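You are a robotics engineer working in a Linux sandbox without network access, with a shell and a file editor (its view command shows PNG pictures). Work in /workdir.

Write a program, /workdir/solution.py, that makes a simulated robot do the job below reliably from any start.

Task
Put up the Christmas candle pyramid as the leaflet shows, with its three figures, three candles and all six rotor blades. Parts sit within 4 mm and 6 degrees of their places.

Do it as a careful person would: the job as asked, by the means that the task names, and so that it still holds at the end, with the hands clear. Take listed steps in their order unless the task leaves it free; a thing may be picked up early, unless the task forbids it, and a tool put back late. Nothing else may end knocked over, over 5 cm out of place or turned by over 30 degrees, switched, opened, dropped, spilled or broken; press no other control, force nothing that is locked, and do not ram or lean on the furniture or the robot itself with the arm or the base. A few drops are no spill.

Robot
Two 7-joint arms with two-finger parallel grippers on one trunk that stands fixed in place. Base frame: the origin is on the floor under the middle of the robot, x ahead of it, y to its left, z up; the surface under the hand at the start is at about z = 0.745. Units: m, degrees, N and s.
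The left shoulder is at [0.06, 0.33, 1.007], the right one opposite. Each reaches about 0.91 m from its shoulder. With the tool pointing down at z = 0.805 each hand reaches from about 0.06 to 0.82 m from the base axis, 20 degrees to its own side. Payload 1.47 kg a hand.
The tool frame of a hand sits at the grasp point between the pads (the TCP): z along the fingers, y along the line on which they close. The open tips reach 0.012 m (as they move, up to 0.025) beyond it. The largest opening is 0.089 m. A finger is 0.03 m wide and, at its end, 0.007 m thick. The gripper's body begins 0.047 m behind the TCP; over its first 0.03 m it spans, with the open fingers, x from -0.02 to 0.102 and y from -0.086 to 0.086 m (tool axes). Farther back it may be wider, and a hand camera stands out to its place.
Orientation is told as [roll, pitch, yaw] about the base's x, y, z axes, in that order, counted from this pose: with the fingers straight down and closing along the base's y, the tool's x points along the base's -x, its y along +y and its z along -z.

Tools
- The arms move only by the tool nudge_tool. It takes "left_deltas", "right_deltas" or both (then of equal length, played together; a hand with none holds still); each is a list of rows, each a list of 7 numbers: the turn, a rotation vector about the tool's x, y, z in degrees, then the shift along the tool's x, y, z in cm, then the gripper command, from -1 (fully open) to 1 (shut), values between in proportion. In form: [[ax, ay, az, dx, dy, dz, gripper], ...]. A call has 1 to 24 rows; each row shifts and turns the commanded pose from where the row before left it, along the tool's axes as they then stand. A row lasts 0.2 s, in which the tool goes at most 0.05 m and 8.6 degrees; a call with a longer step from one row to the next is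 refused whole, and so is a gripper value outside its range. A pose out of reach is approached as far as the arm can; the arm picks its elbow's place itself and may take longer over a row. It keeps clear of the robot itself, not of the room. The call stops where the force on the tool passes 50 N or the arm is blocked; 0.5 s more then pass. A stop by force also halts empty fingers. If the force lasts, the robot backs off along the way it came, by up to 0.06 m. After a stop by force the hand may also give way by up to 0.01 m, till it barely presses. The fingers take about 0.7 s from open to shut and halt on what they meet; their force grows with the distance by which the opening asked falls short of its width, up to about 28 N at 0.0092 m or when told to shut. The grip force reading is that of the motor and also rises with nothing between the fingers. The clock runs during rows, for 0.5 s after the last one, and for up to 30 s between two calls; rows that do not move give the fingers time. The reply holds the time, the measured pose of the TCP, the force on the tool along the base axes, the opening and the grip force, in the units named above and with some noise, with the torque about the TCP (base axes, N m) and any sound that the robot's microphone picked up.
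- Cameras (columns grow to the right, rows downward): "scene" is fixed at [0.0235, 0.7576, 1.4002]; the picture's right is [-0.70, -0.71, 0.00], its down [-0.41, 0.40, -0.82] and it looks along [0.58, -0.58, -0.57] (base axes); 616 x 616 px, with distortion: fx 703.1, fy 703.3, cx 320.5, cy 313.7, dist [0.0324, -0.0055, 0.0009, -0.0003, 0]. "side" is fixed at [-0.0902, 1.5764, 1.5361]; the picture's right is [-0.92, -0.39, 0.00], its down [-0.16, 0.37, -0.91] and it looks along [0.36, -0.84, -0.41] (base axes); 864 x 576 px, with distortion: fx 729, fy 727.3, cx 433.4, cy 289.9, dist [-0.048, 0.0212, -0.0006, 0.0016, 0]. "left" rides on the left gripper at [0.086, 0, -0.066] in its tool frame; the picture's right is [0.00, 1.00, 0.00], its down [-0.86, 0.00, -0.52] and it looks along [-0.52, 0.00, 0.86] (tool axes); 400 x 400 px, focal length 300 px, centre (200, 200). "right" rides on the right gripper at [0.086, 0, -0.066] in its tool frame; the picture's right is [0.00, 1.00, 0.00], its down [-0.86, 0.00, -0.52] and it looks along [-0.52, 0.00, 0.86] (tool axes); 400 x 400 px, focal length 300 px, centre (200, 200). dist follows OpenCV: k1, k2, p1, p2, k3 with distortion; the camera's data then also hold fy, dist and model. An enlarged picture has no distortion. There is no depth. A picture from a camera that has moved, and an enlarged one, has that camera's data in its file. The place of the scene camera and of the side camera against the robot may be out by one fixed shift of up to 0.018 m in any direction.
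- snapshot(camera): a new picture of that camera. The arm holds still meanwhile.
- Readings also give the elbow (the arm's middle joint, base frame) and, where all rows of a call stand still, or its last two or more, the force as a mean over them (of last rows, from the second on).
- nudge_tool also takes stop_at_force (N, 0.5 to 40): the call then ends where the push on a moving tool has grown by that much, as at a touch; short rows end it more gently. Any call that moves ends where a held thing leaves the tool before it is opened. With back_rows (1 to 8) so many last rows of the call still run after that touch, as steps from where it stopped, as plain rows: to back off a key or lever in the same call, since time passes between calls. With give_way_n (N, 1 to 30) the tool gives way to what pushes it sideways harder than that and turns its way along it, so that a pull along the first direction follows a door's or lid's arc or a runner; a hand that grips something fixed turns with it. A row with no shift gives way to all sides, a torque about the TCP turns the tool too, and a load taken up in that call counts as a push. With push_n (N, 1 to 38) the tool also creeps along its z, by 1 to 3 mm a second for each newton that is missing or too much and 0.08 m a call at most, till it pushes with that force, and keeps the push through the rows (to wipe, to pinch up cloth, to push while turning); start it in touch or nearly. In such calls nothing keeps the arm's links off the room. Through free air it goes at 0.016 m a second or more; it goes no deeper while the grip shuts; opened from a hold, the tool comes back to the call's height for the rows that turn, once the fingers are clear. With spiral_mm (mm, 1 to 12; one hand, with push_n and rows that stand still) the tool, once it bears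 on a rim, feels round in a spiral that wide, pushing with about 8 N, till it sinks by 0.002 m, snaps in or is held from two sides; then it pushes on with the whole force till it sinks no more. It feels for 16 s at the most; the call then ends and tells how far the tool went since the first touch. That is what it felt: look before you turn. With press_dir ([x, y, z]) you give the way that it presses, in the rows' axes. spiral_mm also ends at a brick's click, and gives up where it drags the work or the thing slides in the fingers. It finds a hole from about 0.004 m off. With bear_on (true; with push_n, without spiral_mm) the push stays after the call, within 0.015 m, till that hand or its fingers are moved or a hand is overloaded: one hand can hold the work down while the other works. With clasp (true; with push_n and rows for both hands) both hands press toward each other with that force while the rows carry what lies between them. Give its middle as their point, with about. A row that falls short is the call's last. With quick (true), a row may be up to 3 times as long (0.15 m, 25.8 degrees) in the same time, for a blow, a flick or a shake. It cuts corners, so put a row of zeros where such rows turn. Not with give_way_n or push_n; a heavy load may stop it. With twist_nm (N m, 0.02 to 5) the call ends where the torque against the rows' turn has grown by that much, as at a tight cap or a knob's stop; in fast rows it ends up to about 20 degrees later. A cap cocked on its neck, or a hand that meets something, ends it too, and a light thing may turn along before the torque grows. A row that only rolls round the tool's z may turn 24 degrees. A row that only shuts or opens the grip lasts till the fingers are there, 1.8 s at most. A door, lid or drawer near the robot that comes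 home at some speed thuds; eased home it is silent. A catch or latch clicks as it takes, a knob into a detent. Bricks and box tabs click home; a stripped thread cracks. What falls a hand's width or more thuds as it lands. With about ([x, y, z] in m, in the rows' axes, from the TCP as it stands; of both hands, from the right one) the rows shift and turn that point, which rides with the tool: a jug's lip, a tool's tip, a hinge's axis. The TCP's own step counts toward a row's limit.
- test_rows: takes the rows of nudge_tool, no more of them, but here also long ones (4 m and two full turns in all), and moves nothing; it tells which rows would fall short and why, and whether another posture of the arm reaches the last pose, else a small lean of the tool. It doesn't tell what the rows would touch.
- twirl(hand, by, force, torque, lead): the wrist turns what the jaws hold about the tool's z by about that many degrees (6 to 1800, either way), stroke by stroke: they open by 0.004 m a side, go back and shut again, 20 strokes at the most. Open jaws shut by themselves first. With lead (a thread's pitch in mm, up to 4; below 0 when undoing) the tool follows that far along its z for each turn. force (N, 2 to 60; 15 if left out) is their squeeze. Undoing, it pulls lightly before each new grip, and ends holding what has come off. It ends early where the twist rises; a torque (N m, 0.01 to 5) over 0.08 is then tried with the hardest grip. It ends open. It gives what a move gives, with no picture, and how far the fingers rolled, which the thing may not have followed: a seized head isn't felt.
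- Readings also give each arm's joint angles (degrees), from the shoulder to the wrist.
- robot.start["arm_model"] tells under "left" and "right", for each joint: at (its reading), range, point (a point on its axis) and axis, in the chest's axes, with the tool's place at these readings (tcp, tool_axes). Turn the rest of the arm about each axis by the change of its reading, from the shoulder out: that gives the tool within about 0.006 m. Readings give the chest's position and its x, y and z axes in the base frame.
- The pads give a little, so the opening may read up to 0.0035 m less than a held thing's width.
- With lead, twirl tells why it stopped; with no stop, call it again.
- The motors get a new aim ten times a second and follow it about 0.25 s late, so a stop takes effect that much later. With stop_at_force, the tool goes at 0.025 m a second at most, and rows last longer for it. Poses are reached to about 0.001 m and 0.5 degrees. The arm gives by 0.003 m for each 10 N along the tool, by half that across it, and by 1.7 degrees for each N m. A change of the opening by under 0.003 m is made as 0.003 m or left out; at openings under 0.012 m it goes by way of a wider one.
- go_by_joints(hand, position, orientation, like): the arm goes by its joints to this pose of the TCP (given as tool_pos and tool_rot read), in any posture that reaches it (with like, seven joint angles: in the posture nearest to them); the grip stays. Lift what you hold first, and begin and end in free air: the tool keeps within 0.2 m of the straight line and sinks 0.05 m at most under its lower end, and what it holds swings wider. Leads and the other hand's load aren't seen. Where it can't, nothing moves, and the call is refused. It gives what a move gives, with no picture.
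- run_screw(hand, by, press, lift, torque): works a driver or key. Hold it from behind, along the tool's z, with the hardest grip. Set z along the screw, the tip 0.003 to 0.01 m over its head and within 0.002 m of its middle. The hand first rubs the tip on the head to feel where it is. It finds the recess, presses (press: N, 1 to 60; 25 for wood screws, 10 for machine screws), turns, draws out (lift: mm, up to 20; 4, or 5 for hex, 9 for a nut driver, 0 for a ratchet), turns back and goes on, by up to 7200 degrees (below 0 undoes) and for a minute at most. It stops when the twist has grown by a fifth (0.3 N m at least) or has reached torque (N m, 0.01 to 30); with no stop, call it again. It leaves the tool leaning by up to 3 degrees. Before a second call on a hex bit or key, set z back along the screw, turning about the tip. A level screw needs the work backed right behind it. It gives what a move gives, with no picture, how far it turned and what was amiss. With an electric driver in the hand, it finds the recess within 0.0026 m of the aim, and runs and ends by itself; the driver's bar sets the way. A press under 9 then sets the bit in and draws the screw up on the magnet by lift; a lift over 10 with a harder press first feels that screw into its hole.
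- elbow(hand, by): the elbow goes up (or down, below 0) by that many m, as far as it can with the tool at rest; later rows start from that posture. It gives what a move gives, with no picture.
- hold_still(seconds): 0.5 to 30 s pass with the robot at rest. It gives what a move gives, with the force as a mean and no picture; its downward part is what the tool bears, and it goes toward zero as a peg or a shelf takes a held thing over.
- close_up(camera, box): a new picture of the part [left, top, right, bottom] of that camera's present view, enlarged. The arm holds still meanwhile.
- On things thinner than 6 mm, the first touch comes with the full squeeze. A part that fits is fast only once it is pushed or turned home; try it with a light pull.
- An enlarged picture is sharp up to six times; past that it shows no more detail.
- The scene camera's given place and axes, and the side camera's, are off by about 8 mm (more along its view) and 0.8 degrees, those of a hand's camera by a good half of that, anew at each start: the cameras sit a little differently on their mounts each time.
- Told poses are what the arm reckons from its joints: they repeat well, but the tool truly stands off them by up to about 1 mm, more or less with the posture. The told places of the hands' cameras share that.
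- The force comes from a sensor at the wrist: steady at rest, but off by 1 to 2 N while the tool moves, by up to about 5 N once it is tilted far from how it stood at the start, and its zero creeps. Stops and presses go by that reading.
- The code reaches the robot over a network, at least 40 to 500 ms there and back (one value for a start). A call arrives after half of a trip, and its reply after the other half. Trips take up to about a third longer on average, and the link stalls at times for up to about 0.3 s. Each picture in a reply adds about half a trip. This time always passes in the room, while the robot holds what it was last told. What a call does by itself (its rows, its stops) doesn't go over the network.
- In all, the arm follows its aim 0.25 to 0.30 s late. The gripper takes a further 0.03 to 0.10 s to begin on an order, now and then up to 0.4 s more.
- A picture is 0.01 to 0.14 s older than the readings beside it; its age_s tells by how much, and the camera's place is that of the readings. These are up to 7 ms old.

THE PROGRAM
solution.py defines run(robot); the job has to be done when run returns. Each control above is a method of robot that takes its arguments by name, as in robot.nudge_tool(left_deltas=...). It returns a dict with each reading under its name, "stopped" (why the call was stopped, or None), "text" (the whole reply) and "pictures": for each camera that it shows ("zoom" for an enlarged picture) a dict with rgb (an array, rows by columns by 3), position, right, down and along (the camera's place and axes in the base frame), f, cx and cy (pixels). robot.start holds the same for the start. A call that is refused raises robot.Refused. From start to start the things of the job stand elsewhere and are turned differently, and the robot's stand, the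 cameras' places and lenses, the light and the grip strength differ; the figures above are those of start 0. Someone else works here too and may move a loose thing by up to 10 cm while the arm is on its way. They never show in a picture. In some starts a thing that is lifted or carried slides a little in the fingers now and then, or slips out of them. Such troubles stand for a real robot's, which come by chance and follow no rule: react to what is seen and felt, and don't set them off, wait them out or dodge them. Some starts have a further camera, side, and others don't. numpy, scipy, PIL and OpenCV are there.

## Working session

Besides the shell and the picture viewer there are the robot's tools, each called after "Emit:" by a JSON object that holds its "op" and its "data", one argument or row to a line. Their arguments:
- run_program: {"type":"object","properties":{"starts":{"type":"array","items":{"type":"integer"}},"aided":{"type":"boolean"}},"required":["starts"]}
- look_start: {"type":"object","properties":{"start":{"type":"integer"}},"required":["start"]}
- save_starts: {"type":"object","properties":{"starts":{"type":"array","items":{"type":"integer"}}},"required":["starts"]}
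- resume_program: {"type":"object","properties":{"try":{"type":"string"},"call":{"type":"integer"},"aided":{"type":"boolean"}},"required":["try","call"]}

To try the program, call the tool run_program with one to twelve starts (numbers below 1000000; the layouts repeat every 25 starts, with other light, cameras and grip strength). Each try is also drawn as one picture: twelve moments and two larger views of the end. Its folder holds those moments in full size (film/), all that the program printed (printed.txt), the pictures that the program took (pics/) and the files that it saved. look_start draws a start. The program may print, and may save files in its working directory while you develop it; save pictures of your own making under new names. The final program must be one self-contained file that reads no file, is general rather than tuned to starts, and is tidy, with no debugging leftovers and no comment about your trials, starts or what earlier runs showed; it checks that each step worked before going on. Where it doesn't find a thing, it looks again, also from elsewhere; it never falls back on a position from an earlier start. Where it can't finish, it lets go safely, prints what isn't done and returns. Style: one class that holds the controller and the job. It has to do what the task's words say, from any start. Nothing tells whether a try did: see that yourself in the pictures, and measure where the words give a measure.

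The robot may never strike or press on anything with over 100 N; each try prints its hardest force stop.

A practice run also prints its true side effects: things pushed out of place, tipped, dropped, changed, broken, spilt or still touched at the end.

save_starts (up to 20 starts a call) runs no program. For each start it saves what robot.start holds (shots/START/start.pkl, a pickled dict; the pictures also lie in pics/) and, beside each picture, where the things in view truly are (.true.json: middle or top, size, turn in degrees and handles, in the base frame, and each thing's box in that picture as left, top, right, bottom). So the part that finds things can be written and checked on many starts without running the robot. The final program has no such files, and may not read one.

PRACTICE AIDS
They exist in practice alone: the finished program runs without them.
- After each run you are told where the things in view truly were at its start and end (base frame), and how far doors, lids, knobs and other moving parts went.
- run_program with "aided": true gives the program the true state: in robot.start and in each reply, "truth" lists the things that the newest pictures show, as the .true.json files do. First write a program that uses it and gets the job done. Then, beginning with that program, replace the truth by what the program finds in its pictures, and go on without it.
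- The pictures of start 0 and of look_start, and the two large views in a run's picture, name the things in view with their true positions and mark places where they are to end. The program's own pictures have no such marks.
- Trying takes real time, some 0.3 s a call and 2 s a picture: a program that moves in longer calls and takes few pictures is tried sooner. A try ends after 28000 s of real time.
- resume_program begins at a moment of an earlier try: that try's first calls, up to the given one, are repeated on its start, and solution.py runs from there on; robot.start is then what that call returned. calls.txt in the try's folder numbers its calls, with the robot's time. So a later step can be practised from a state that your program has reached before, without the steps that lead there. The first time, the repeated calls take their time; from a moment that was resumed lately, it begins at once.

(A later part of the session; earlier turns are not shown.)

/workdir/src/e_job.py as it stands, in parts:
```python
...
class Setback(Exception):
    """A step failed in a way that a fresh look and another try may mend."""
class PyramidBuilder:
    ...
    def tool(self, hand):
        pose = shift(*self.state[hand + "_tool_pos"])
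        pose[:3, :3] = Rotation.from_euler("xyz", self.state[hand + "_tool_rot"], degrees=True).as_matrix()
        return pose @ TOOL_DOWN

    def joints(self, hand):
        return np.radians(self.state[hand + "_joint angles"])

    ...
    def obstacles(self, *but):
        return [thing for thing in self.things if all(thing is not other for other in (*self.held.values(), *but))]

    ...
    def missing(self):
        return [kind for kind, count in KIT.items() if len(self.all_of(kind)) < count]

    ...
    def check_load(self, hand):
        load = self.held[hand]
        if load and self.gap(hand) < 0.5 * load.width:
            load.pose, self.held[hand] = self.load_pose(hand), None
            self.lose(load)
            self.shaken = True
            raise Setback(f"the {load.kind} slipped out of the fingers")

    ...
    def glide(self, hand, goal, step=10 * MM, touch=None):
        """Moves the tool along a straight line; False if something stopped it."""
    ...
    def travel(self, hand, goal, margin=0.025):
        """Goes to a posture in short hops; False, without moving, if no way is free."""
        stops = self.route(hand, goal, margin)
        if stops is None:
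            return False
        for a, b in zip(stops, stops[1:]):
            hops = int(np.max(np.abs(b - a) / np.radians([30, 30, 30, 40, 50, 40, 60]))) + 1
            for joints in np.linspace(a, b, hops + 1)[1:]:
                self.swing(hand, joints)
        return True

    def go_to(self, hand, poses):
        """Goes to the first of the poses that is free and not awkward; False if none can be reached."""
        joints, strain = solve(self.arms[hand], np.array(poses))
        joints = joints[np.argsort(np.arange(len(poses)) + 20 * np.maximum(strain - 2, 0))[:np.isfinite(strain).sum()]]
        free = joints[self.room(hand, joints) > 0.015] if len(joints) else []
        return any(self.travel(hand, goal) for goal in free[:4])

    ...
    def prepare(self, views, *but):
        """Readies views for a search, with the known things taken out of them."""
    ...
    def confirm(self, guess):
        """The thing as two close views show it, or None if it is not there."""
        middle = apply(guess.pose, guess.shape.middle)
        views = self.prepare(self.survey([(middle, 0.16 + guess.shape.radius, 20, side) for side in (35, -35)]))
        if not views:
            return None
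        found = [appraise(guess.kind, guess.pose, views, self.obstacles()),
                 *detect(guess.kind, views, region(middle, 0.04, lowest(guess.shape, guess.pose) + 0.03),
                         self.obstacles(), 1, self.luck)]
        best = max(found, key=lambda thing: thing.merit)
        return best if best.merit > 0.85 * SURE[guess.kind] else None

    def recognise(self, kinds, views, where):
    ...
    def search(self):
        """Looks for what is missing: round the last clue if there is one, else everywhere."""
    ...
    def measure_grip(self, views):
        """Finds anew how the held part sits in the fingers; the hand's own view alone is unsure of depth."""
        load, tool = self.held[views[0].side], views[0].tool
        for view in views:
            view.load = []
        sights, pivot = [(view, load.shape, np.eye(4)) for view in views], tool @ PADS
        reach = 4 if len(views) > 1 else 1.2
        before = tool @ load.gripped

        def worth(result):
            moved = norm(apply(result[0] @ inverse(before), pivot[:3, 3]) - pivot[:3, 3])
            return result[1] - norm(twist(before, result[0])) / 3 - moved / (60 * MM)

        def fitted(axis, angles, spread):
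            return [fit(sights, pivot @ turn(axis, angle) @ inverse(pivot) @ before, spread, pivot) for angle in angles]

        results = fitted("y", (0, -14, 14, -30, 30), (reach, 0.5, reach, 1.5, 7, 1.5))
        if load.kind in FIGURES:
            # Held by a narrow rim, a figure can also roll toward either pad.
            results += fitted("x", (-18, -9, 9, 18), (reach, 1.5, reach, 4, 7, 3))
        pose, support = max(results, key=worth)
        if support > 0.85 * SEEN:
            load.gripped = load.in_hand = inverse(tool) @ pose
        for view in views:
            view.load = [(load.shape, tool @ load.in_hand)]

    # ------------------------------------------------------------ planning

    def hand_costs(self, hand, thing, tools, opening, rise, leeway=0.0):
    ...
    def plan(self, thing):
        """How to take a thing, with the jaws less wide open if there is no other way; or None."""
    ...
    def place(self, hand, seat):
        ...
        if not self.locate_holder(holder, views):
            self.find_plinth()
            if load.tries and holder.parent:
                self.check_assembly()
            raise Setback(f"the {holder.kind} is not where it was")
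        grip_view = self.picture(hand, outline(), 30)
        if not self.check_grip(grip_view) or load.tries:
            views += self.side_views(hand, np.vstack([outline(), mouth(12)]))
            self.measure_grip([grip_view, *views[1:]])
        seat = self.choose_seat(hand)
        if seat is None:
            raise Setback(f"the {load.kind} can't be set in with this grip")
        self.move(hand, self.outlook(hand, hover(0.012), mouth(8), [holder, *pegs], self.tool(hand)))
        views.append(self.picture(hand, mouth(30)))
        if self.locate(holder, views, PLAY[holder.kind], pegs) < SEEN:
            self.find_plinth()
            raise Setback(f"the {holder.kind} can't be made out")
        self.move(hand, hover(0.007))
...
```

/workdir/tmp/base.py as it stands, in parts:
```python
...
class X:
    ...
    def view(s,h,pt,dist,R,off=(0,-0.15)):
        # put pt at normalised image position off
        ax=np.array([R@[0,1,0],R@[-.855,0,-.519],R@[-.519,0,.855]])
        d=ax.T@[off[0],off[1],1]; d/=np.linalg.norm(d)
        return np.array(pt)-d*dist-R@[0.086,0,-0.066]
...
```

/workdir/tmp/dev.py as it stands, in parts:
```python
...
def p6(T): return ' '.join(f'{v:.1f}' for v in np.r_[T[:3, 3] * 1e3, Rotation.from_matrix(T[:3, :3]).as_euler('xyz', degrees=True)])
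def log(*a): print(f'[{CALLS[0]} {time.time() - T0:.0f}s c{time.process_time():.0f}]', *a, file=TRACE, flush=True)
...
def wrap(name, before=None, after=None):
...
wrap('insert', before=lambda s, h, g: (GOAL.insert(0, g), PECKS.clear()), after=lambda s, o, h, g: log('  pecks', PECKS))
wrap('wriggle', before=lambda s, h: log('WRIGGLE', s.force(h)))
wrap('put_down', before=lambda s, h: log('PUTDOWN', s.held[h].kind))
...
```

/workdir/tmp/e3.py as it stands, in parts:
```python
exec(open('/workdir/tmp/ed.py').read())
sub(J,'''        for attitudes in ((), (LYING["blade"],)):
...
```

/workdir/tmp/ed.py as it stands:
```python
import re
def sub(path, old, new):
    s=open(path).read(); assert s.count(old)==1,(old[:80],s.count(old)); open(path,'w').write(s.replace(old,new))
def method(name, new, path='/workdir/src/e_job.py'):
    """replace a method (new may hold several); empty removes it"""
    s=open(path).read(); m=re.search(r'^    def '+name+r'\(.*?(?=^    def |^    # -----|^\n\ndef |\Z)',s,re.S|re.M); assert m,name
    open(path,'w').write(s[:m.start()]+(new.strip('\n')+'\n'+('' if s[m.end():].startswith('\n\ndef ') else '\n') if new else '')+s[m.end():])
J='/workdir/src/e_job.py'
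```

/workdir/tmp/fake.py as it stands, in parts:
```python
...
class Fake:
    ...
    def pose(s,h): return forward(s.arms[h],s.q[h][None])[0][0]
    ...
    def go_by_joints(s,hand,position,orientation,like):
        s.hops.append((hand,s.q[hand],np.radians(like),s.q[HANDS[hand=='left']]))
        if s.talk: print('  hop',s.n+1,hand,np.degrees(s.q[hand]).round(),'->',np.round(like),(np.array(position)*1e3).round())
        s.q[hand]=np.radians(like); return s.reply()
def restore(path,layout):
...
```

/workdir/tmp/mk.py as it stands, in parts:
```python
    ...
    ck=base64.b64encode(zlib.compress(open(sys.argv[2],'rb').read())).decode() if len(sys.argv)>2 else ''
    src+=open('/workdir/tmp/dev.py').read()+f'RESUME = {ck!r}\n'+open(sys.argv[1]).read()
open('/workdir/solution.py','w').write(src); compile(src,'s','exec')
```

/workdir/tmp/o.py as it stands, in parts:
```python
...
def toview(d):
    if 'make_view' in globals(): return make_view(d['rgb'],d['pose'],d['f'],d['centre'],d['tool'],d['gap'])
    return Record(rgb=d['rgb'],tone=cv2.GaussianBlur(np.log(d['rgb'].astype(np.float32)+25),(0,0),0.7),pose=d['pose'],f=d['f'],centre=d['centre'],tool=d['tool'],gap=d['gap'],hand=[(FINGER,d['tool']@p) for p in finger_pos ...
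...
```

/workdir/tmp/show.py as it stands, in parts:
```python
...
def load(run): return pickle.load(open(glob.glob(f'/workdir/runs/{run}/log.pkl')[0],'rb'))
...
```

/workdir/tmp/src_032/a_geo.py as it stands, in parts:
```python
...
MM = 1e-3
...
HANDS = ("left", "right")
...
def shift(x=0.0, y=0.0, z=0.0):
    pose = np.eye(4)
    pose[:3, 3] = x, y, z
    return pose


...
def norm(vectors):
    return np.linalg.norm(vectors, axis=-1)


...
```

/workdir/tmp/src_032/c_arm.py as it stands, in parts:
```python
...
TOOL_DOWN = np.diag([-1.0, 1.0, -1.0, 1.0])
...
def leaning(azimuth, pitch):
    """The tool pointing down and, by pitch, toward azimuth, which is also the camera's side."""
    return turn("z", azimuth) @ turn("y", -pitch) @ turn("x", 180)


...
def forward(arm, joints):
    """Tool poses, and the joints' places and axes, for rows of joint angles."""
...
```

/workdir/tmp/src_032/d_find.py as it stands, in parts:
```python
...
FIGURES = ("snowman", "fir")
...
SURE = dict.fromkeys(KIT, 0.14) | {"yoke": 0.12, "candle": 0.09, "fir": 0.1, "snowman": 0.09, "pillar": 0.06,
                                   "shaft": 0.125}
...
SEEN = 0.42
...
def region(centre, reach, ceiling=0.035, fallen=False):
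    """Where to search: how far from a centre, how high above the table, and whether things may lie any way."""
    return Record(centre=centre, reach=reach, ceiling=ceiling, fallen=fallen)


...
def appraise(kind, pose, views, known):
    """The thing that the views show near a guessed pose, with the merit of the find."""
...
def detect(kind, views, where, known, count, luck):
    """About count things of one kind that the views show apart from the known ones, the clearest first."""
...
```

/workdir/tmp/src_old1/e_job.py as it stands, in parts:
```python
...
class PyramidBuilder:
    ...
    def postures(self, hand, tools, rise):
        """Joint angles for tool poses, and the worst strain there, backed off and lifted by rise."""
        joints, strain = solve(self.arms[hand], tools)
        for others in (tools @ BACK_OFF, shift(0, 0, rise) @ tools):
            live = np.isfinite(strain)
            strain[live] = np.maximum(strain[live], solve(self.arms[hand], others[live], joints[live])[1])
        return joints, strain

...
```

View /workdir/tmp/a.png

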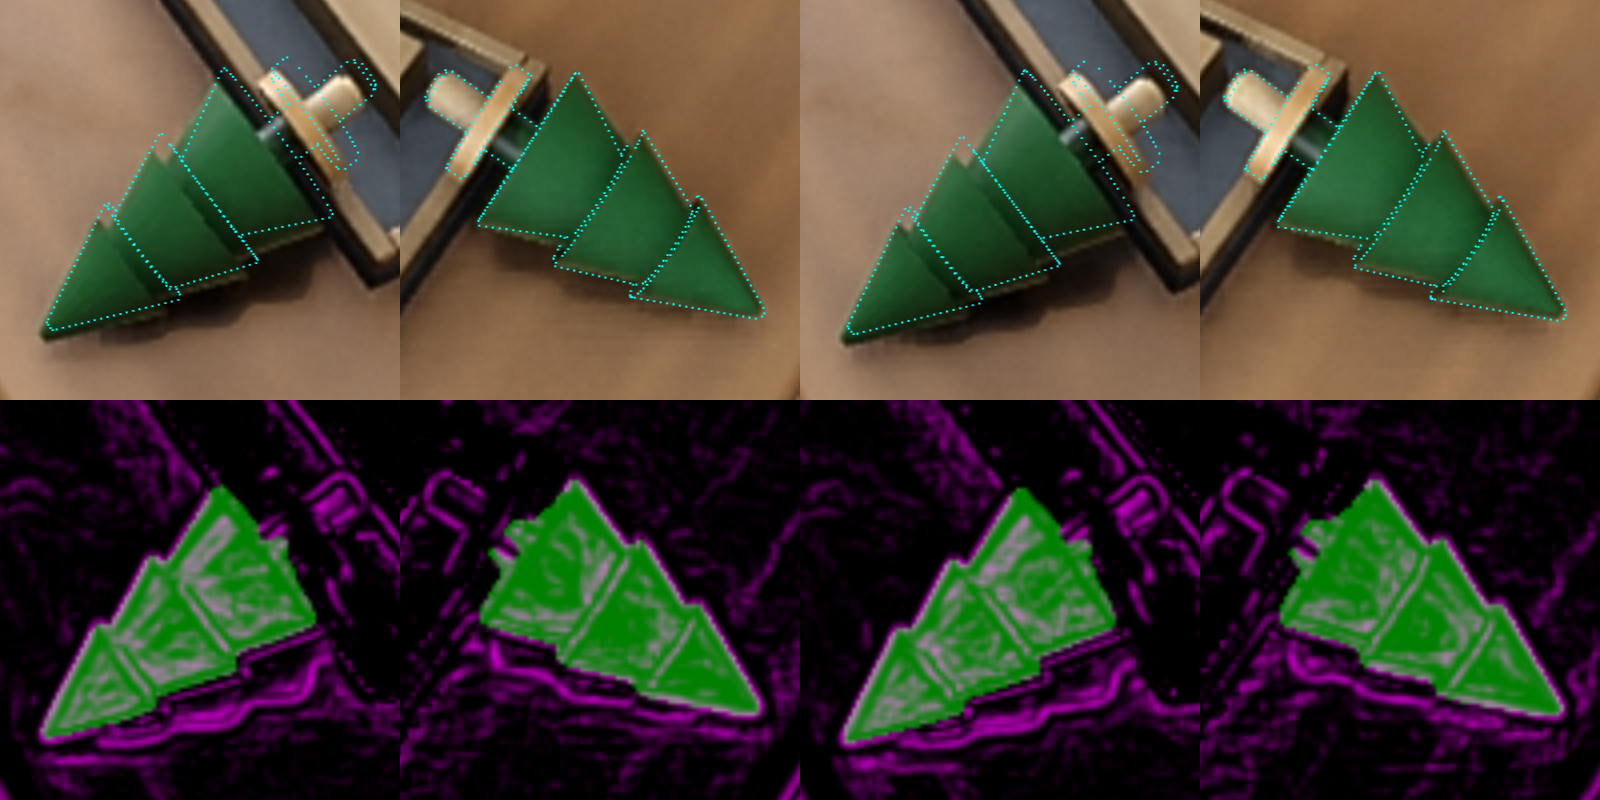

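```bash
cd /workdir && head -2 runs/033_start80/trace.txt; cat > tmp/t13.py <<'EOF'
exec(open('/workdir/tmp/fake.py').read())
import re
for run in sorted(glob.glob('runs/02[7-9]_*')+glob.glob('runs/03*')):
    L=open(run+'/trace.txt').read().split('\n')
    items=[(l,L[i+1]) for i,l in enumerate(L[:-1]) if ' appraise ' in l and 'detect' in L[i+1]]
    if not items: continue
    D=pickle.load(open(run+'/log.pkl','rb')); pics=D['pics']
    cks=sorted(int(re.findall(r'ck(\d+)',s)[0]) for s in glob.glob(run+'/ck*.pkl'))
    for a,d in items:
        call=int(a[1:].split()[0]); ck=[c for c in cks if c>=call]
        if not ck: continue
        r,b=restore(f'{run}/ck{ck[0]}.pkl',int(run.split('start')[1]))
        kind=re.search(r'detect ([a-z ]+) \[',d).group(1); ns=eval(re.search(r'(\[[\d, ]+\])',d.split('detect')[1]).group(1))
        g=eval(a.split('appraise ')[1])[0]; spot=np.array(g[2:5])*1e-3
        b.things=[t for t in b.things if not (t.kind==kind and norm(t.pose[:3,3]-spot)<0.03)]; b.held=dict.fromkeys(HANDS)
        def V(n):
            d=pics[n]; d['rgb']=cv2.imdecode(d['jpg'],1); v=toview(d); v.side=d['hand']; return v
        views=b.prepare([V(n) for n in ns])
        ts=detect(kind,views,region(spot,0.07,0.045),b.obstacles(),1,b.luck)
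        if not ts: print(run[5:],kind,'none'); continue
        t=ts[0]
        print(run[5:],kind,SURE[kind],ns,[v.side[0] for v in views],g[1:],'joint',round(t.merit,3),p6(t.pose).round()[:3],'single',[round(appraise(kind,t.pose,[v],b.obstacles()).merit,3) for v in views],flush=True)
EOF
OMP_NUM_THREADS=1 timeout 550 python3 tmp/t13.py 2>&1 | sed 's/np.float64//g'; grep -c "MEASURED" runs/02[6-9]*/trace.txt runs/03*/trace.txt | awk -F: '{s+=$2} END {print s}'; grep -H "MEASURED . -\?0.0 -\?0.0 -\?0.0 -\?0.0 -\?0.0 -\?0.0" runs/02[6-9]*/trace.txt runs/03*/trace.txt
```

```text
[16 17s c5] calibrate right 0.79 5.6 1.9 -4.2 -0.2 -0.3 0.7
[28 31s c6] calibrate left 0.73 -6.2 4.3 8.5 -0.2 -0.4 -0.2
027_start29 fir 0.1 [23, 24] ['r', 'r'] (0.13, 464, -242, 760, 95) joint 0.136 [ 464. -242.  760.] single [(0.128), (0.121)]
028_start55 fir 0.1 [23, 24] ['r', 'r'] (0.1, 472, -334, 769, 112) joint 0.09 [ 472. -334.  768.] single [(0.093), (0.113)]
028_start55 fir 0.1 [59, 60] ['r', 'r'] (0.13, 552, 88, 775, 93) joint 0.132 [552.  88. 776.] single [(0.093), (0.131)]
028_start58 blade tray 0.14 [134, 135] ['r', 'r'] (0.12, 692, -259, 748, 0) joint 0.117 [ 692. -259.  748.] single [(0.139), (0.11)]
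030_start63 fir 0.1 [23, 24] ['l', 'l'] (0.1, 559, -24, 761, 65) joint 0.095 [559. -24. 762.] single [(0.119), (0.119)]
031_start89 fir 0.1 [23, 24] ['r', 'r'] (0.07, 458, -236, 756, 96) joint 0.071 [ 457. -235.  763.] single [(0.132), (0.153)]
032_start98 fir 0.1 [23, 24] ['r', 'r'] (0.02, 277, -901, 753, 4) joint 0.039 [ 299. -993.  758.] single [(0.05), (0.019)]
032_start98 fir 0.1 [25, 26] ['r', 'r'] (0.15, 292, -509, 763, 85) joint 0.174 [ 292. -509.  763.] single [(0.123), (0.148)]
033_start79 fir 0.1 [23, 24] ['r', 'r'] (0.14, 462, -242, 761, 95) joint 0.139 [ 462. -242.  761.] single [(0.144), (0.117)]
033_start80 fir 0.1 [23, 24] ['r', 'r'] (0.08, 472, -334, 771, 112) joint 0.072 [ 472. -335.  771.] single [(0.13), (0.117)]
033_start80 fir 0.1 [25, 26] ['r', 'r'] (0.02, 803, -505, 774, 5) joint 0.046 [ 860. -540.  753.] single [(0.049), (0.032)]
033_start80 fir 0.1 [27, 28] ['r', 'r'] (0.02, 815, -537, 752, 61) joint 0.036 [ 784. -499.  740.] single [(0.022), (0.044)]
033_start80 fir 0.1 [44, 45] ['r', 'r'] (0.01, 815, -538, 747, 57) joint 0.029 [ 857. -547.  755.] single [(0.025), (0.023)]
033_start80 fir 0.1 [46, 47] ['r', 'r'] (0.02, 811, -544, 753, 79) joint 0.025 [ 827. -520.  753.] single [(0.023), (0.017)]
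033_start80 fir 0.1 [111, 112] ['r', 'r'] (0.07, 472, -334, 770, 111) joint 0.071 [ 472. -334.  770.] single [(0.129), (0.111)]
033_start80 fir 0.1 [113, 114] ['r', 'r'] (0.01, 783, -499, 747, 7) joint 0.032 [ 858. -542.  752.] single [(0.038), (0.02)]
033_start80 fir 0.1 [115, 116] ['r', 'r'] (0.01, 805, -502, 776, 5) joint 0.039 [ 859. -539.  755.] single [(0.043), (0.022)]
033_start80 fir 0.1 [135, 136] ['r', 'r'] (0.02, 811, -537, 751, 59) joint 0.034 [ 819. -546.  745.] single [(0.031), (0.036)]
033_start80 fir 0.1 [137, 138] ['r', 'r'] (0.02, 802, -546, 765, 72) joint 0.027 [ 856. -541.  756.] single [(0.034), (0.017)]
033_start80 fir 0.1 [139, 140] ['r', 'r'] (0.01, 800, -502, 769, 110) joint 0.029 [ 828. -538.  749.] single [(0.037), (0.02)]
033_start80 fir 0.1 [159, 160] ['r', 'r'] (0.08, 473, -334, 770, 112) joint 0.085 [ 473. -334.  771.] single [(0.121), (0.128)]
148
runs/033_start80/trace.txt:[308 654s c163]   MEASURED 2 0.0 0.0 0.0 0.0 0.0 0.0
```

```bash
cd /workdir && cat > tmp/e4.py <<'EOF'
exec(open('/workdir/tmp/ed.py').read())
method('swing','''
    def hop(self, hand, joints):
        """Goes to a near posture by the joints; False if the robot declines."""
        pose = forward(self.arms[hand], joints[None])[0][0]
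        angles = Rotation.from_matrix((pose @ TOOL_DOWN)[:3, :3]).as_euler("xyz", degrees=True)
        try:
            self.state = self.robot.go_by_joints(hand=hand, position=pose[:3, 3].tolist(),
                                                 orientation=angles.tolist(), like=np.degrees(joints).tolist())
        except self.robot.Refused:
            return False
        self.aim[hand], self.parked[hand] = self.tool(hand) if self.state["stopped"] else pose, False
        self.check_load(hand)
        return True

    def swing(self, hand, first, last):
        """Goes from one planned posture to the next; failing that, the tool alone feels its way along the plan."""
        if np.abs(self.joints(hand) - first).max() > 0.3 or not self.hop(hand, last):
            for pose in forward(self.arms[hand], np.linspace(first, last, 5)[1:])[0]:
                if not self.glide(hand, pose, 20 * MM, touch=10):
                    break
        if self.state["stopped"]:
            raise Setback(f"the {hand} arm was stopped on its way")
''')
sub(J,'''            for joints in np.linspace(a, b, hops + 1)[1:]:
                self.swing(hand, joints)
''','''            postures = np.linspace(a, b, hops + 1)
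            for first, last in zip(postures, postures[1:]):
                self.swing(hand, first, last)
''')
sub(J,'''        return best if best.merit > 0.85 * SURE[guess.kind] else None
''','''        # Views from two sides can disagree by a millimetre or two, so each also gets its own say.
        alone = np.mean([appraise(best.kind, best.pose, [view], self.obstacles()).merit for view in views])
        return best if max(best.merit, alone) > (0.85 - 0.05 * self.vain_searches) * SURE[best.kind] else None
''')
sub(J,'''        """Finds anew how the held part sits in the fingers; the hand's own view alone is unsure of depth."""''',
'''        """Finds anew how the held part sits in the fingers; False if it can't be made out there."""''')
sub(J,'''        reach = 4 if len(views) > 1 else 1.2
''','''        reach = 4 if len(views) > 1 else 1.2  # the hand's own view alone is unsure of depth
''')
sub(J,'''            view.load = [(load.shape, tool @ load.in_hand)]

''','''            view.load = [(load.shape, tool @ load.in_hand)]
        return support > 0.85 * SEEN

''')
sub(J,'''            self.measure_grip([grip_view, *views[1:]])
''','''            if not self.measure_grip([grip_view, *views[1:]]) and load.failures < 3:
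                raise Setback(f"the {load.kind} can't be made out in the fingers")
''')
sub('/workdir/tmp/dev.py',"wrap('wriggle',","wrap('swing', before=lambda s, h, a, b: np.abs(s.joints(h) - a).max() > 0.08 and log('OFF PLAN', h, np.degrees(s.joints(h)).round(), np.degrees(a).round()))\nwrap('wriggle',")
EOF
python3 tmp/e4.py; awk 'length>120' src/*.py; for s in 74 79 80; do echo == $s; grep -B3 -A32 "did not go in" runs/033_start$s/trace.txt | grep "insert\|pecks\|MEASURED\|SETBACK" | cut -c1-260; done
```

```text
== 74
[161 391s c85]   inserted False -1.6 -0.0 22.6 0.0 0.1 -0.2 F [ 0.2  0.1 -0.3]
[161 391s c85]   pecks [[-0.2, -0.8, 5.7], [0.6, -1.3, 5.9], [-0.6, 0.7, 5.9], [1.7, 0.4, 5.9], [-0.9, -0.3, 6.0]]
[161 391s c85] SETBACK in place : the snowman did not go in
[172 420s c90]   MEASURED 2 0.6 1.4 1.8 1.6 -1.4 0.2
[180 434s c91]   insert az-7 lean15 seat 676.4 102.1 766.4 0.4 0.1 74.8 from 0.2 -0.1 11.8 -0.1 0.0 -0.1 F [ 0.1 -0.1 -0.2]
[184 443s c91]   inserted True -0.4 -0.8 -1.0 -0.2 -0.0 -0.1 F [0.  1.1 6.2]
[184 443s c91]   pecks [[-0.6, 0.3, -0.7], [-0.4, -0.8, -1.0]]
== 79
[418 782s c137]   inserted False -0.4 -1.3 25.3 0.2 -0.1 0.0 F [-0.1 -0.1  0. ]
[418 782s c137]   pecks [[0.1, 0.2, 6.7], [0.6, -0.1, 7.1], [-1.7, 0.0, 6.8], [-0.7, 1.2, 7.4], [-0.2, -0.6, 7.6]]
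[418 782s c137] SETBACK in place : the pillar did not go in
[429 803s c140]   MEASURED 2 0.5 0.2 0.9 0.2 -0.2 -0.0
[434 812s c142]   insert az-7 lean15 seat 615.8 39.7 750.5 0.0 -0.3 -6.2 from -0.2 -0.1 14.0 -0.2 -0.0 0.0 F [-0.1  0.1  0.2]
[438 820s c142]   inserted True 1.5 -0.6 -1.6 -0.2 -0.1 0.0 F [-0.9  0.6  6.8]
[438 820s c142]   pecks [[0.4, -0.5, -1.6], [1.5, -0.6, -1.6]]
[854 1671s c278]   inserted False 0.5 1.1 25.5 -0.2 0.2 0.2 F [ 0.   0.5 -1.2]
[854 1671s c278]   pecks [[0.4, -0.4, 7.9], [-1.1, -0.2, 8.0], [0.9, 0.4, 7.6], [0.8, -1.2, 7.7], [0.0, 0.2, 7.9]]
[854 1671s c278] SETBACK in place : the blade did not go in
[865 1705s c287]   MEASURED 2 -1.4 0.8 -0.7 0.9 10.8 1.1
[872 1719s c289]   insert az-38 lean44 seat 667.4 58.7 902.9 0.6 -0.4 141.6 from 0.3 -0.1 15.3 0.1 -0.2 0.2 F [ 0.4  0.5 -0.3]
== 80
[431 868s c192]   inserted False -0.0 -1.0 22.5 0.1 0.0 0.2 F [ 0.5 -0.2  1.5]
[431 868s c192]   pecks [[-0.1, 0.2, 6.1], [1.1, 0.1, 6.0], [-0.8, -0.5, 6.1], [-0.1, 1.9, 5.9], [0.2, -1.1, 6.2]]
[431 868s c192] SETBACK in place : the snowman did not go in
[446 906s c199]   MEASURED 2 -1.0 -1.4 0.3 0.0 -0.3 -1.0
[456 930s c201]   insert az-10 lean72 seat 600.7 51.2 765.7 -0.0 0.0 -9.4 from 0.4 0.9 11.8 -0.1 -0.2 -0.1 F [ 0.8 -0.2  1.5]
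[460 939s c201]   inserted True 0.6 -0.2 -1.1 -0.3 -0.4 0.0 F [2.4 0.3 2.9]
[460 939s c201]   pecks [[0.4, -0.5, -1.0], [0.6, -0.2, -1.1]]
[1066 1999s c396]   inserted False -0.6 -0.2 24.7 -0.1 0.0 0.1 F [-0.2  0.   0. ]
[1066 1999s c396]   pecks [[0.8, -0.8, 9.0], [1.8, -0.1, 9.1], [-1.2, -0.4, 9.0], [0.1, 1.6, 8.9], [0.0, -1.1, 9.1]]
[1066 1999s c396] SETBACK in place : the pillar did not go in
[1077 2021s c399]   MEASURED 2 -9.9 -0.4 1.3 0.0 4.6 0.2
[1082 2031s c401]   insert az17 lean20 seat 506.5 55.0 750.5 -0.1 -0.1 16.4 from -0.5 0.8 14.1 0.3 -0.1 0.0 F [0.1 0.  0.3]
[1086 2040s c401]   inserted True 0.5 -0.6 -1.3 0.0 -0.1 0.0 F [ 0.2 -0.3  0.8]
[1086 2040s c401]   pecks [[0.1, -0.1, -1.2], [0.5, -0.6, -1.3]]
```

```bash
cd /workdir && cat tmp/mk.py; cat > tmp/m2.py <<'EOF'
DONE = lambda s: not s.missing() and not any(map(s.to_do, FIGURES))
def main(b):
    b.run()
EOF
python3 tmp/mk.py tmp/m2.py runs/033_start80/ck253.pkl
```

```text
import sys,glob,base64,zlib
src=''.join(open(f).read() for f in sorted(glob.glob('/workdir/src/*.py')))
if len(sys.argv)>1:
    ck=base64.b64encode(zlib.compress(open(sys.argv[2],'rb').read())).decode() if len(sys.argv)>2 else ''
    src+=open('/workdir/tmp/dev.py').read()+f'RESUME = {ck!r}\n'+open(sys.argv[1]).read()
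open('/workdir/solution.py','w').write(src); compile(src,'s','exec')
```

Emit:
{"op": "resume_program", "data": {
  "try": "033_start80",
  "call": 253,
  "aided": true
}}

```text
start 80: the program ran to its end; ended at 767 s after 211 calls; force stops 0; side effects: none; picture: runs/034_start80/film.png
truly, at the start (base frame, m): pyramid plinth middle [0.571, 0.04, 0.76], turned 77.0 degrees; turntable middle [0.627, 0.253, 0.768], turned -94.0 degrees; wooden snowman middle [0.541, -0.409, 0.756], turned -160.0 degrees; wooden fir middle [0.496, -0.246, 0.782], turned -90.0 degrees; wooden fir middle [0.444, -0.335, 0.757], turned -34.0 degrees; slim red candle middle [0.518, -0.161, 0.778], turned -115.0 degrees; turned pillar middle [0.73, 0.408, 0.815], turned -94.0 degrees; slim red candle middle [0.519, -0.126, 0.778], turned 55.0 degrees; turned pillar middle [0.726, 0.348, 0.815], turned -94.0 degrees; slim red candle middle [0.576, -0.363, 0.772], turned -73.0 degrees; turned pillar middle [0.722, 0.288, 0.815], turned -94.0 degrees; pyramid shaft middle [0.717, 0.228, 0.812], turned -94.0 degrees; three-armed yoke middle [0.582, 0.377, 0.755], turned -94.0 degrees; rotor hub middle [0.53, 0.252, 0.774], turned -94.0 degrees; rotor blade middle [0.698, -0.163, 0.767], turned -90.0 degrees; rotor blade middle [0.796, -0.305, 0.752], turned -52.0 degrees
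truly, at the end (base frame, m): pyramid plinth middle [0.571, 0.04, 0.76], turned 77.0 degrees; turntable middle [0.571, 0.04, 0.78], turned -16.0 degrees; wooden snowman middle [0.602, 0.048, 0.795], turned -157.0 degrees; wooden fir middle [0.562, 0.01, 0.796], turned -88.0 degrees; wooden fir middle [0.549, 0.063, 0.796], turned -67.0 degrees; slim red candle middle [0.518, -0.161, 0.778], turned -115.0 degrees; turned pillar middle [0.73, 0.408, 0.815], turned -94.0 degrees; slim red candle middle [0.519, -0.126, 0.778], turned 55.0 degrees; turned pillar middle [0.726, 0.348, 0.815], turned -94.0 degrees; slim red candle middle [0.576, -0.363, 0.772], turned -73.0 degrees; turned pillar middle [0.722, 0.288, 0.815], turned -94.0 degrees; pyramid shaft middle [0.717, 0.228, 0.812], turned -94.0 degrees; three-armed yoke middle [0.582, 0.377, 0.755], turned -94.0 degrees; rotor hub middle [0.53, 0.252, 0.774], turned -94.0 degrees; rotor blade middle [0.698, -0.163, 0.767], turned -90.0 degrees; rotor blade middle [0.796, -0.305, 0.752], turned -52.0 degrees
Not done: 3 x candle, 3 x pillar, 1 x shaft, 1 x yoke, 1 x hub, 6 x blade
dev stop
```

```bash
cd /workdir; grep -v "fit#\|detect" runs/034_start80/trace.txt | cut -c1-230
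```

```text
[253 309s c4] TAKE snowman 538.9 -380.6 760.1 -98.4 26.3 -178.3 right cost 2.9 w20 s4 az95 lean38 camlow 
[269 328s c5]   dF [-0.1  0.1 -0.3]
[269 328s c5]   lifted gap 0.0207 F [ 0.1 -0.2 -0.4]
[273 336s c6] OFF PLAN right [ 14.   2.   8. 147. -22. -30.  12.] [ 18.   2.   3. 147. -22. -30.  12.]
[276 341s c8]   SLID?
[284 359s c10]   MEASURED 2 -1.5 -2.2 -2.0 0.0 0.3 0.1
[286 364s c11]    REFUSED go_by_joints it found no way there; nothing moved {'position': [0.466, 0.049, 0.857], 'orientation': [-3.527, 37.412, -152.974], 'like': [48.582, 15.122, -13.315, 127.865, -84.027, -0.968, 93.023]}
[290 368s c11] OFF PLAN right [ 79.  18. -42. 136. -38.  -9.  54.] [ 49.  15. -13. 128. -84.  -1.  93.]
[294 375s c11] OFF PLAN right [108.  47. -74. 131. -17. -23.  64.] [  63.   17.  -22.  118. -119.   19.  137.]
[305 389s c11]   insert az19 lean60 seat 602.0 48.8 766.2 0.3 -0.0 -44.2 from -0.0 0.3 12.0 0.2 -0.2 -0.1 F [ 0.8  0.4 -1.1]
[308 395s c11]    stop nudge_tool stopped in row 16 (right hand): the force on the tool changed by as mu [[1.1, 0.5, -0.3]]
[309 397s c11]    stop nudge_tool stopped in row 5 (right hand): the force on the tool changed by as muc [[1.3, 1.0, -0.1]]
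[309 397s c11]   inserted True 0.6 1.2 -0.5 0.4 -0.1 -0.2 F [ 1.3  1.  -0.1]
[309 397s c11]   pecks [[0.9, 0.7, -0.7], [0.6, 1.2, -0.5]]
[309 397s c11]   letgo gap 0.0196 F [ 1.3  1.  -0.1]
[312 400s c12]   VERIFIED snowman True
[312 401s c12] TAKE fir 496.3 -245.9 752.5 0.5 0.7 -0.0 right cost 1.2 w24 s4 az-108 lean15 
[328 420s c13]   dF [-0.2 -0.1 -0.1]
[328 420s c13]   lifted gap 0.0232 F [-0.1  0.2 -0.2]
[333 430s c16]   SLID?
[341 448s c19]   MEASURED 2 -0.3 0.5 0.6 -0.1 3.1 -1.9
[346 458s c21]   insert az-91 lean15 seat 563.6 6.2 765.3 0.1 0.1 0.7 from 0.2 -0.6 11.8 -0.1 -0.1 -0.2 F [ 0.3  0.3 -0.4]
[349 463s c21]    stop nudge_tool stopped in row 16 (right hand): the force on the tool changed by as mu [[0.3, 0.2, 0.2]]
[350 465s c21]    stop nudge_tool stopped in row 5 (right hand): the force on the tool changed by as muc [[0.5, 0.4, 0.1]]
[350 465s c21]   inserted True -0.6 0.4 -1.3 0.0 -0.1 -0.2 F [0.5 0.4 0.1]
[350 465s c21]   pecks [[-0.8, 0.4, -1.3], [-0.6, 0.4, -1.3]]
[350 465s c21]   letgo gap 0.0232 F [0.5 0.4 0.1]
[353 468s c21]   VERIFIED fir True
[353 468s c21] SEARCH ['fir'] 0
[384 513s c30] OFF PLAN left [  5.  -3.  10. 138. -66.  42.  92.] [ 17.  -3.  -2. 137. -66.  43.  93.]
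[390 521s c30] OFF PLAN left [-15.   2.   0. 142.  60.  48. -83.] [-20.   2.   5. 142.  60.  48. -83.]
[408 543s c30] OFF PLAN right [ 42.  -2. -13. 155. -25.   1.  49.] [ 30.  -2.   1. 155. -20.   1.  44.]
[410 549s c35]   racks []
[412 563s c41] OFF PLAN right [ 20.  -1. -29. 156.  15.   1. -45.] [  4.  -1. -12. 156.  18.   1. -47.]
[414 566s c41] OFF PLAN right [ -41.   -4.   -3.  148.   56.   66. -142.] [ -46.   -4.    2.  148.   57.   67. -142.]
[418 570s c42] OFF PLAN right [-33.  -4.   6. 148.  34.  67. -86.] [-24.  -3.  -3. 148.  34.  67. -86.]
[422 576s c42] OFF PLAN right [ 32.  -3.  10. 148. -56.  66. 142.] [ 44.  -4.  -2. 148. -57.  67. 142.]
[424 579s c43]   appraise [('fir', 0.07, 473, -335, 770, 112)]
[424 580s c44]   appraise [('fir', 0.12, 470, -335, 770, 113)]
[424 580s c44]   appraise [('fir', 0.11, 473, -335, 770, 112)]
[424 580s c44]   ENTER [('fir', 0.08, 473, -335, 770, 112)] 
[424 580s c45] TAKE fir 472.6 -334.5 770.3 153.7 65.7 -26.1 left cost 4.8 w24 s4 az2 lean67 
[442 604s c46]   dF [ 0.  -0.7 -0.4]
[442 604s c46]   lifted gap 0.0227 F [ 0.8 -0.7  1.1]
[455 625s c50]   insert az-85 lean45 camlow seat 547.5 63.3 765.3 0.2 -0.4 -75.6 from 0.1 0.1 11.7 -0.0 0.0 0.1 F [-0.2  0.   1. ]
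[457 629s c50]    stop nudge_tool stopped in row 15 (left hand): the force on the tool changed by as muc [[0.0, -0.2, 1.7]]
[458 630s c50]    stop nudge_tool stopped in row 5 (left hand): the force on the tool changed by as much [[-0.2, 0.1, 2.0]]
[458 630s c50]   inserted True -0.4 -0.0 -1.2 -0.0 -0.3 -0.1 F [-0.2  0.1  2. ]
[458 630s c50]   pecks [[-0.3, -0.0, -1.1], [-0.4, -0.0, -1.2]]
[458 630s c50]   letgo gap 0.0227 F [-0.2  0.1  2. ]
[461 634s c50]   VERIFIED fir True
[462 635s c50] OFF PLAN left [ -2.  -6.  -5. 125.  33.  57.  27.] [ -9.  -6.   2. 125.  33.  58.  27.]
[463 636s c50] ENOUGH
[463 636s c50] end
```

```bash
cd /workdir && cat > tmp/e5.py <<'EOF'
exec(open('/workdir/tmp/ed.py').read())
method('swing','''
    def swing(self, hand, first, last):
        """Goes from one planned posture to the next; if the joints can't keep to the plan, the tool feels its way."""
        planned, actual = (forward(self.arms[hand], np.linspace(start, last, 5)[1:])[0]
                           for start in (first, self.joints(hand)))
        if norm((actual - planned)[:, :3, 3]).max() > 12 * MM or not self.hop(hand, last):
            for pose in planned:
                if not self.glide(hand, pose, 20 * MM, touch=10):
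                    break
        if self.state["stopped"]:
            raise Setback(f"the {hand} arm was stopped on its way")
''')
s=open('/workdir/tmp/dev.py').read()
i=s.index("wrap('swing', before"); j=s.index("wrap('wriggle',")
s=s[:i]+'''def off_plan(s, h, a, b):
    d = norm((forward(s.arms[h], np.linspace(a, b, 5)[1:])[0] - forward(s.arms[h], np.linspace(s.joints(h), b, 5)[1:])[0])[:, :3, 3]).max()
    if d > 6 * MM: log('OFF PLAN', h, round(d * 1e3), np.degrees(s.joints(h)).round(), np.degrees(a).round())
wrap('swing', before=off_plan)
'''+s[j:]
open('/workdir/tmp/dev.py','w').write(s)
EOF
python3 tmp/e5.py; awk 'length>120' src/*.py; cat > tmp/t14.py <<'EOF'
exec(open('/workdir/tmp/fake.py').read())
r,b=restore('runs/033_start80/ck253.pkl',80)
arm=b.arms['right']
for act,pl,last in (([79,18,-42,136,-38,-9,54],[49,15,-13,128,-84,-1,93],[63,17,-22,118,-119,19,137]),([108,47,-74,131,-17,-23,64],[63,17,-22,118,-119,19,137],[62,28,-19,116,-133,25,157]),([20,-1,-29,156,15,1,-45],[4,-1,-12,156,18,1,-47],[-20,10,0,130,40,30,-90])):
    A,P=(forward(arm,np.linspace(np.radians(s),np.radians(last),5)[1:])[0] for s in (act,pl))
    print(((A-P)[:,:3,3]*1e3).round())
r.talk=True; b.go_to('left',[shift(0.6,0.2,1.0)@leaning(20,30)])
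EOF
OMP_NUM_THREADS=1 python3 tmp/t14.py; rm -rf tmp/src_035; cp -r src tmp/src_035; python3 tmp/mk.py tmp/m1.py
```

```text
[[-14.   2. -12.]
 [-22.   1. -18.]
 [-16.  -2. -15.]
 [  0.   0.   0.]]
[[ -34.  -19.  -87.]
 [ -57.  -42. -115.]
 [ -41.  -40.  -84.]
 [   0.    0.    0.]]
[[-0. -6.  1.]
 [-1. -6.  1.]
 [-1. -4.  0.]
 [ 0.  0.  0.]]
  hop 254 left [-25. -31.   0. 127.   0.  69.   0.] -> [ -3. -15.  -1. 124. -15.  54.  29.] [ 529.  396. 1063.]
  hop 255 left [ -3. -15.  -1. 124. -15.  54.  29.] -> [ 20.   0.  -2. 120. -29.  39.  58.] [ 600.  200. 1000.]
```

Emit:
{"op": "run_program", "data": {
  "starts": [75,76,77,81],
  "aided": true
}}

```text
start 75: the program ran to its end; ended at 2303 s after 1394 calls; force stops 0; side effects: none; picture: runs/035_start75/film.png
truly, at the start (base frame, m): pyramid plinth middle [0.703, 0.133, 0.76], turned 0.0 degrees; turntable middle [0.616, 0.346, 0.768], turned -89.0 degrees; wooden snowman middle [0.438, -0.006, 0.756], turned 93.0 degrees; wooden fir middle [0.408, -0.131, 0.756], turned 89.0 degrees; wooden fir middle [0.444, -0.197, 0.757], turned 88.0 degrees; slim red candle middle [0.624, 0.014, 0.772], turned -27.0 degrees; turned pillar middle [0.707, 0.509, 0.815], turned -89.0 degrees; slim red candle middle [0.528, -0.03, 0.778], turned 7.0 degrees; turned pillar middle [0.708, 0.449, 0.815], turned -89.0 degrees; slim red candle middle [0.682, -0.113, 0.778], turned -160.0 degrees; turned pillar middle [0.708, 0.389, 0.815], turned -89.0 degrees; pyramid shaft middle [0.709, 0.329, 0.812], turned -89.0 degrees; three-armed yoke middle [0.562, 0.465, 0.755], turned -89.0 degrees; rotor hub middle [0.521, 0.337, 0.774], turned -89.0 degrees; rotor blade middle [0.734, -0.044, 0.755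], turned 36.0 degrees; rotor blade middle [0.755, -0.207, 0.755], turned -9.0 degrees
truly, at the end (base frame, m): pyramid plinth middle [0.704, 0.133, 0.76], turned 0.0 degrees; turntable middle [0.704, 0.133, 0.78], turned -71.0 degrees; wooden snowman middle [0.728, 0.112, 0.795], turned -30.0 degrees; wooden fir middle [0.673, 0.122, 0.796], turned -87.0 degrees; wooden fir middle [0.71, 0.164, 0.796], turned -177.0 degrees; slim red candle middle [0.77, 0.171, 0.79], turned 29.0 degrees; turned pillar middle [0.704, 0.199, 0.814], turned -105.0 degrees; slim red candle middle [0.637, 0.171, 0.79], turned 113.0 degrees; turned pillar middle [0.647, 0.099, 0.814], turned -105.0 degrees; slim red candle middle [0.704, 0.055, 0.79], turned -154.0 degrees; turned pillar middle [0.761, 0.1, 0.813], turned -105.0 degrees; pyramid shaft middle [0.704, 0.133, 0.838], turned -84.0 degrees; three-armed yoke middle [0.705, 0.149, 0.87], turned 0.0 degrees; rotor hub middle [0.703, 0.132, 0.912], turned 103.0 degrees; rotor blade middle [0.718, 0.07, 0.903], turned -77.0 degrees; rotor blade middle [0.765, 0.113, 0.903], turned -17.0 degrees
Setback: the fir did not go in.
Setback: the blade did not go in.
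Setback: the blade is not where it should be.
Setback: the blade did not go in.
Setback: the blade did not go in.
Setback: the blade did not go in.
Setback: the blade did not go in.
Setback: the blade did not go in.
Setback: the blade did not go in.
The pyramid is up.

start 76: the program ran to its end; ended at 1461 s after 911 calls; force stops 0; side effects: none; picture: runs/035_start76/film.png
truly, at the start (base frame, m): pyramid plinth middle [0.686, -0.045, 0.76], turned -102.0 degrees; turntable middle [0.63, 0.154, 0.768], turned -91.0 degrees; wooden snowman middle [0.455, -0.416, 0.774], turned -153.0 degrees; wooden fir middle [0.496, -0.346, 0.782], turned -90.0 degrees; wooden fir middle [0.505, -0.532, 0.756], turned -7.0 degrees; slim red candle middle [0.676, -0.381, 0.778], turned -118.0 degrees; turned pillar middle [0.724, 0.315, 0.815], turned -91.0 degrees; slim red candle middle [0.496, -0.305, 0.778], turned -90.0 degrees; turned pillar middle [0.723, 0.255, 0.815], turned -91.0 degrees; slim red candle middle [0.674, -0.464, 0.772], turned -30.0 degrees; turned pillar middle [0.722, 0.195, 0.815], turned -91.0 degrees; pyramid shaft middle [0.721, 0.135, 0.812], turned -91.0 degrees; three-armed yoke middle [0.604, 0.314, 0.755], turned 55.0 degrees; rotor hub middle [0.534, 0.176, 0.774], turned -3.0 degrees; rotor blade middle [0.715, -0.232, 0.765], turned 93.0 degrees; rotor blade middle [0.788, -0.401, 0.752], turned 126.0 degrees
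truly, at the end (base frame, m): pyramid plinth middle [0.685, -0.044, 0.76], turned -102.0 degrees; turntable middle [0.686, -0.044, 0.78], turned -25.0 degrees; wooden snowman middle [0.668, -0.018, 0.795], turned -64.0 degrees; wooden fir middle [0.673, -0.073, 0.796], turned 80.0 degrees; wooden fir middle [0.717, -0.041, 0.796], turned 168.0 degrees; slim red candle middle [0.71, -0.117, 0.79], turned -116.0 degrees; turned pillar middle [0.75, -0.058, 0.813], turned -18.0 degrees; slim red candle middle [0.609, -0.028, 0.79], turned -117.0 degrees; turned pillar middle [0.665, 0.019, 0.814], turned -102.0 degrees; slim red candle middle [0.737, 0.014, 0.79], turned -2.0 degrees; turned pillar middle [0.641, -0.093, 0.814], turned -102.0 degrees; pyramid shaft middle [0.686, -0.044, 0.838], turned -101.0 degrees; three-armed yoke middle [0.702, -0.048, 0.87], turned -102.0 degrees; rotor hub middle [0.685, -0.044, 0.912], turned 77.0 degrees; rotor blade middle [0.732, -0.088, 0.904], turned -43.0 degrees; rotor blade middle [0.624, -0.063, 0.903], turned -163.0 degrees
Setback: the pillar slipped out of the fingers.
Setback: the pillar lies otherwise than it seemed.
Setback: no grip suited the pillar as it lay.
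The pyramid is up.

start 77: the program ran to its end; ended at 1316 s after 861 calls; force stops 0; side effects: none; picture: runs/035_start77/film.png
truly, at the start (base frame, m): pyramid plinth middle [0.688, 0.055, 0.76], turned -90.0 degrees; turntable middle [0.603, 0.249, 0.768], turned -98.0 degrees; wooden snowman middle [0.465, -0.036, 0.756], turned 6.0 degrees; wooden fir middle [0.414, -0.261, 0.756], turned -100.0 degrees; wooden fir middle [0.525, -0.406, 0.756], turned 35.0 degrees; slim red candle middle [0.496, -0.122, 0.778], turned -90.0 degrees; turned pillar middle [0.716, 0.397, 0.815], turned -98.0 degrees; slim red candle middle [0.528, -0.185, 0.778], turned 170.0 degrees; turned pillar middle [0.708, 0.338, 0.815], turned -98.0 degrees; slim red candle middle [0.496, -0.287, 0.778], turned -90.0 degrees; turned pillar middle [0.7, 0.278, 0.815], turned -98.0 degrees; pyramid shaft middle [0.692, 0.219, 0.812], turned -98.0 degrees; three-armed yoke middle [0.566, 0.375, 0.755], turned -98.0 degrees; rotor hub middle [0.507, 0.254, 0.774], turned -98.0 degrees; rotor blade middle [0.728, -0.175, 0.754], turned -158.0 degrees; rotor blade middle [0.783, -0.293, 0.752], turned -140.0 degrees
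truly, at the end (base frame, m): pyramid plinth middle [0.688, 0.055, 0.76], turned -90.0 degrees; turntable middle [0.689, 0.055, 0.78], turned -52.0 degrees; wooden snowman middle [0.664, 0.036, 0.795], turned -120.0 degrees; wooden fir middle [0.685, 0.087, 0.796], turned 60.0 degrees; wooden fir middle [0.718, 0.043, 0.796], turned 150.0 degrees; slim red candle middle [0.727, -0.011, 0.79], turned 164.0 degrees; turned pillar middle [0.656, 0.112, 0.814], turned -105.0 degrees; slim red candle middle [0.727, 0.122, 0.79], turned -71.0 degrees; turned pillar middle [0.655, -0.002, 0.813], turned -120.0 degrees; slim red candle middle [0.612, 0.055, 0.79], turned -150.0 degrees; turned pillar middle [0.754, 0.055, 0.813], turned -105.0 degrees; pyramid shaft middle [0.689, 0.055, 0.838], turned -154.0 degrees; three-armed yoke middle [0.68, 0.041, 0.87], turned 150.0 degrees; rotor hub middle [0.689, 0.055, 0.912], turned -82.0 degrees; rotor blade middle [0.629, 0.079, 0.903], turned 158.0 degrees; rotor blade middle [0.638, 0.016, 0.903], turned -142.0 degrees
The pyramid is up.

start 81: the program ran to its end; ended at 1991 s after 1100 calls; force stops 0; side effects: none; picture: runs/035_start81/film.png
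truly, at the start (base frame, m): pyramid plinth middle [0.684, 0.056, 0.76], turned -173.0 degrees; turntable middle [0.608, 0.253, 0.768], turned -90.0 degrees; wooden snowman middle [0.496, -0.163, 0.781], turned -90.0 degrees; wooden fir middle [0.496, -0.246, 0.782], turned -90.0 degrees; wooden fir middle [0.496, -0.328, 0.782], turned -90.0 degrees; slim red candle middle [0.458, -0.28, 0.772], turned -41.0 degrees; turned pillar middle [0.7, 0.415, 0.815], turned -90.0 degrees; slim red candle middle [0.611, -0.087, 0.772], turned 5.0 degrees; turned pillar middle [0.7, 0.355, 0.815], turned -90.0 degrees; slim red candle middle [0.496, -0.287, 0.778], turned -90.0 degrees; turned pillar middle [0.7, 0.295, 0.815], turned -90.0 degrees; pyramid shaft middle [0.7, 0.235, 0.812], turned -90.0 degrees; three-armed yoke middle [0.555, 0.373, 0.755], turned -90.0 degrees; rotor hub middle [0.512, 0.245, 0.774], turned -90.0 degrees; rotor blade middle [0.759, -0.105, 0.757], turned 157.0 degrees; rotor blade middle [0.859, -0.255, 0.752], turned 64.0 degrees
truly, at the end (base frame, m): pyramid plinth middle [0.684, 0.056, 0.76], turned -173.0 degrees; turntable middle [0.685, 0.056, 0.78], turned -123.0 degrees; wooden snowman middle [0.713, 0.07, 0.795], turned -19.0 degrees; wooden fir middle [0.683, 0.024, 0.796], turned -94.0 degrees; wooden fir middle [0.658, 0.073, 0.796], turned -43.0 degrees; slim red candle middle [0.755, 0.025, 0.79], turned -13.0 degrees; turned pillar middle [0.624, 0.082, 0.814], turned -99.0 degrees; slim red candle middle [0.676, 0.132, 0.79], turned 45.0 degrees; turned pillar middle [0.737, 0.096, 0.814], turned -98.0 degrees; slim red candle middle [0.623, 0.009, 0.79], turned -84.0 degrees; turned pillar middle [0.692, -0.009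, 0.814], turned -113.0 degrees; pyramid shaft middle [0.685, 0.056, 0.838], turned 175.0 degrees; three-armed yoke middle [0.686, 0.04, 0.87], turned -173.0 degrees; rotor hub middle [0.685, 0.056, 0.912], turned -34.0 degrees; rotor blade middle [0.68, -0.008, 0.904], turned -94.0 degrees; rotor blade middle [0.627, 0.028, 0.904], turned -154.0 degrees
Setback: the turntable is not where it was.
Setback: the blade did not go in.
Setback: the blade slipped out of the fingers.
Setback: the blade lies the other way up.
Setback: the blade lies the other way up.
Setback: the blade lies the other way up.
Setback: the blade lies otherwise than it seemed.
The pyramid is up.
```

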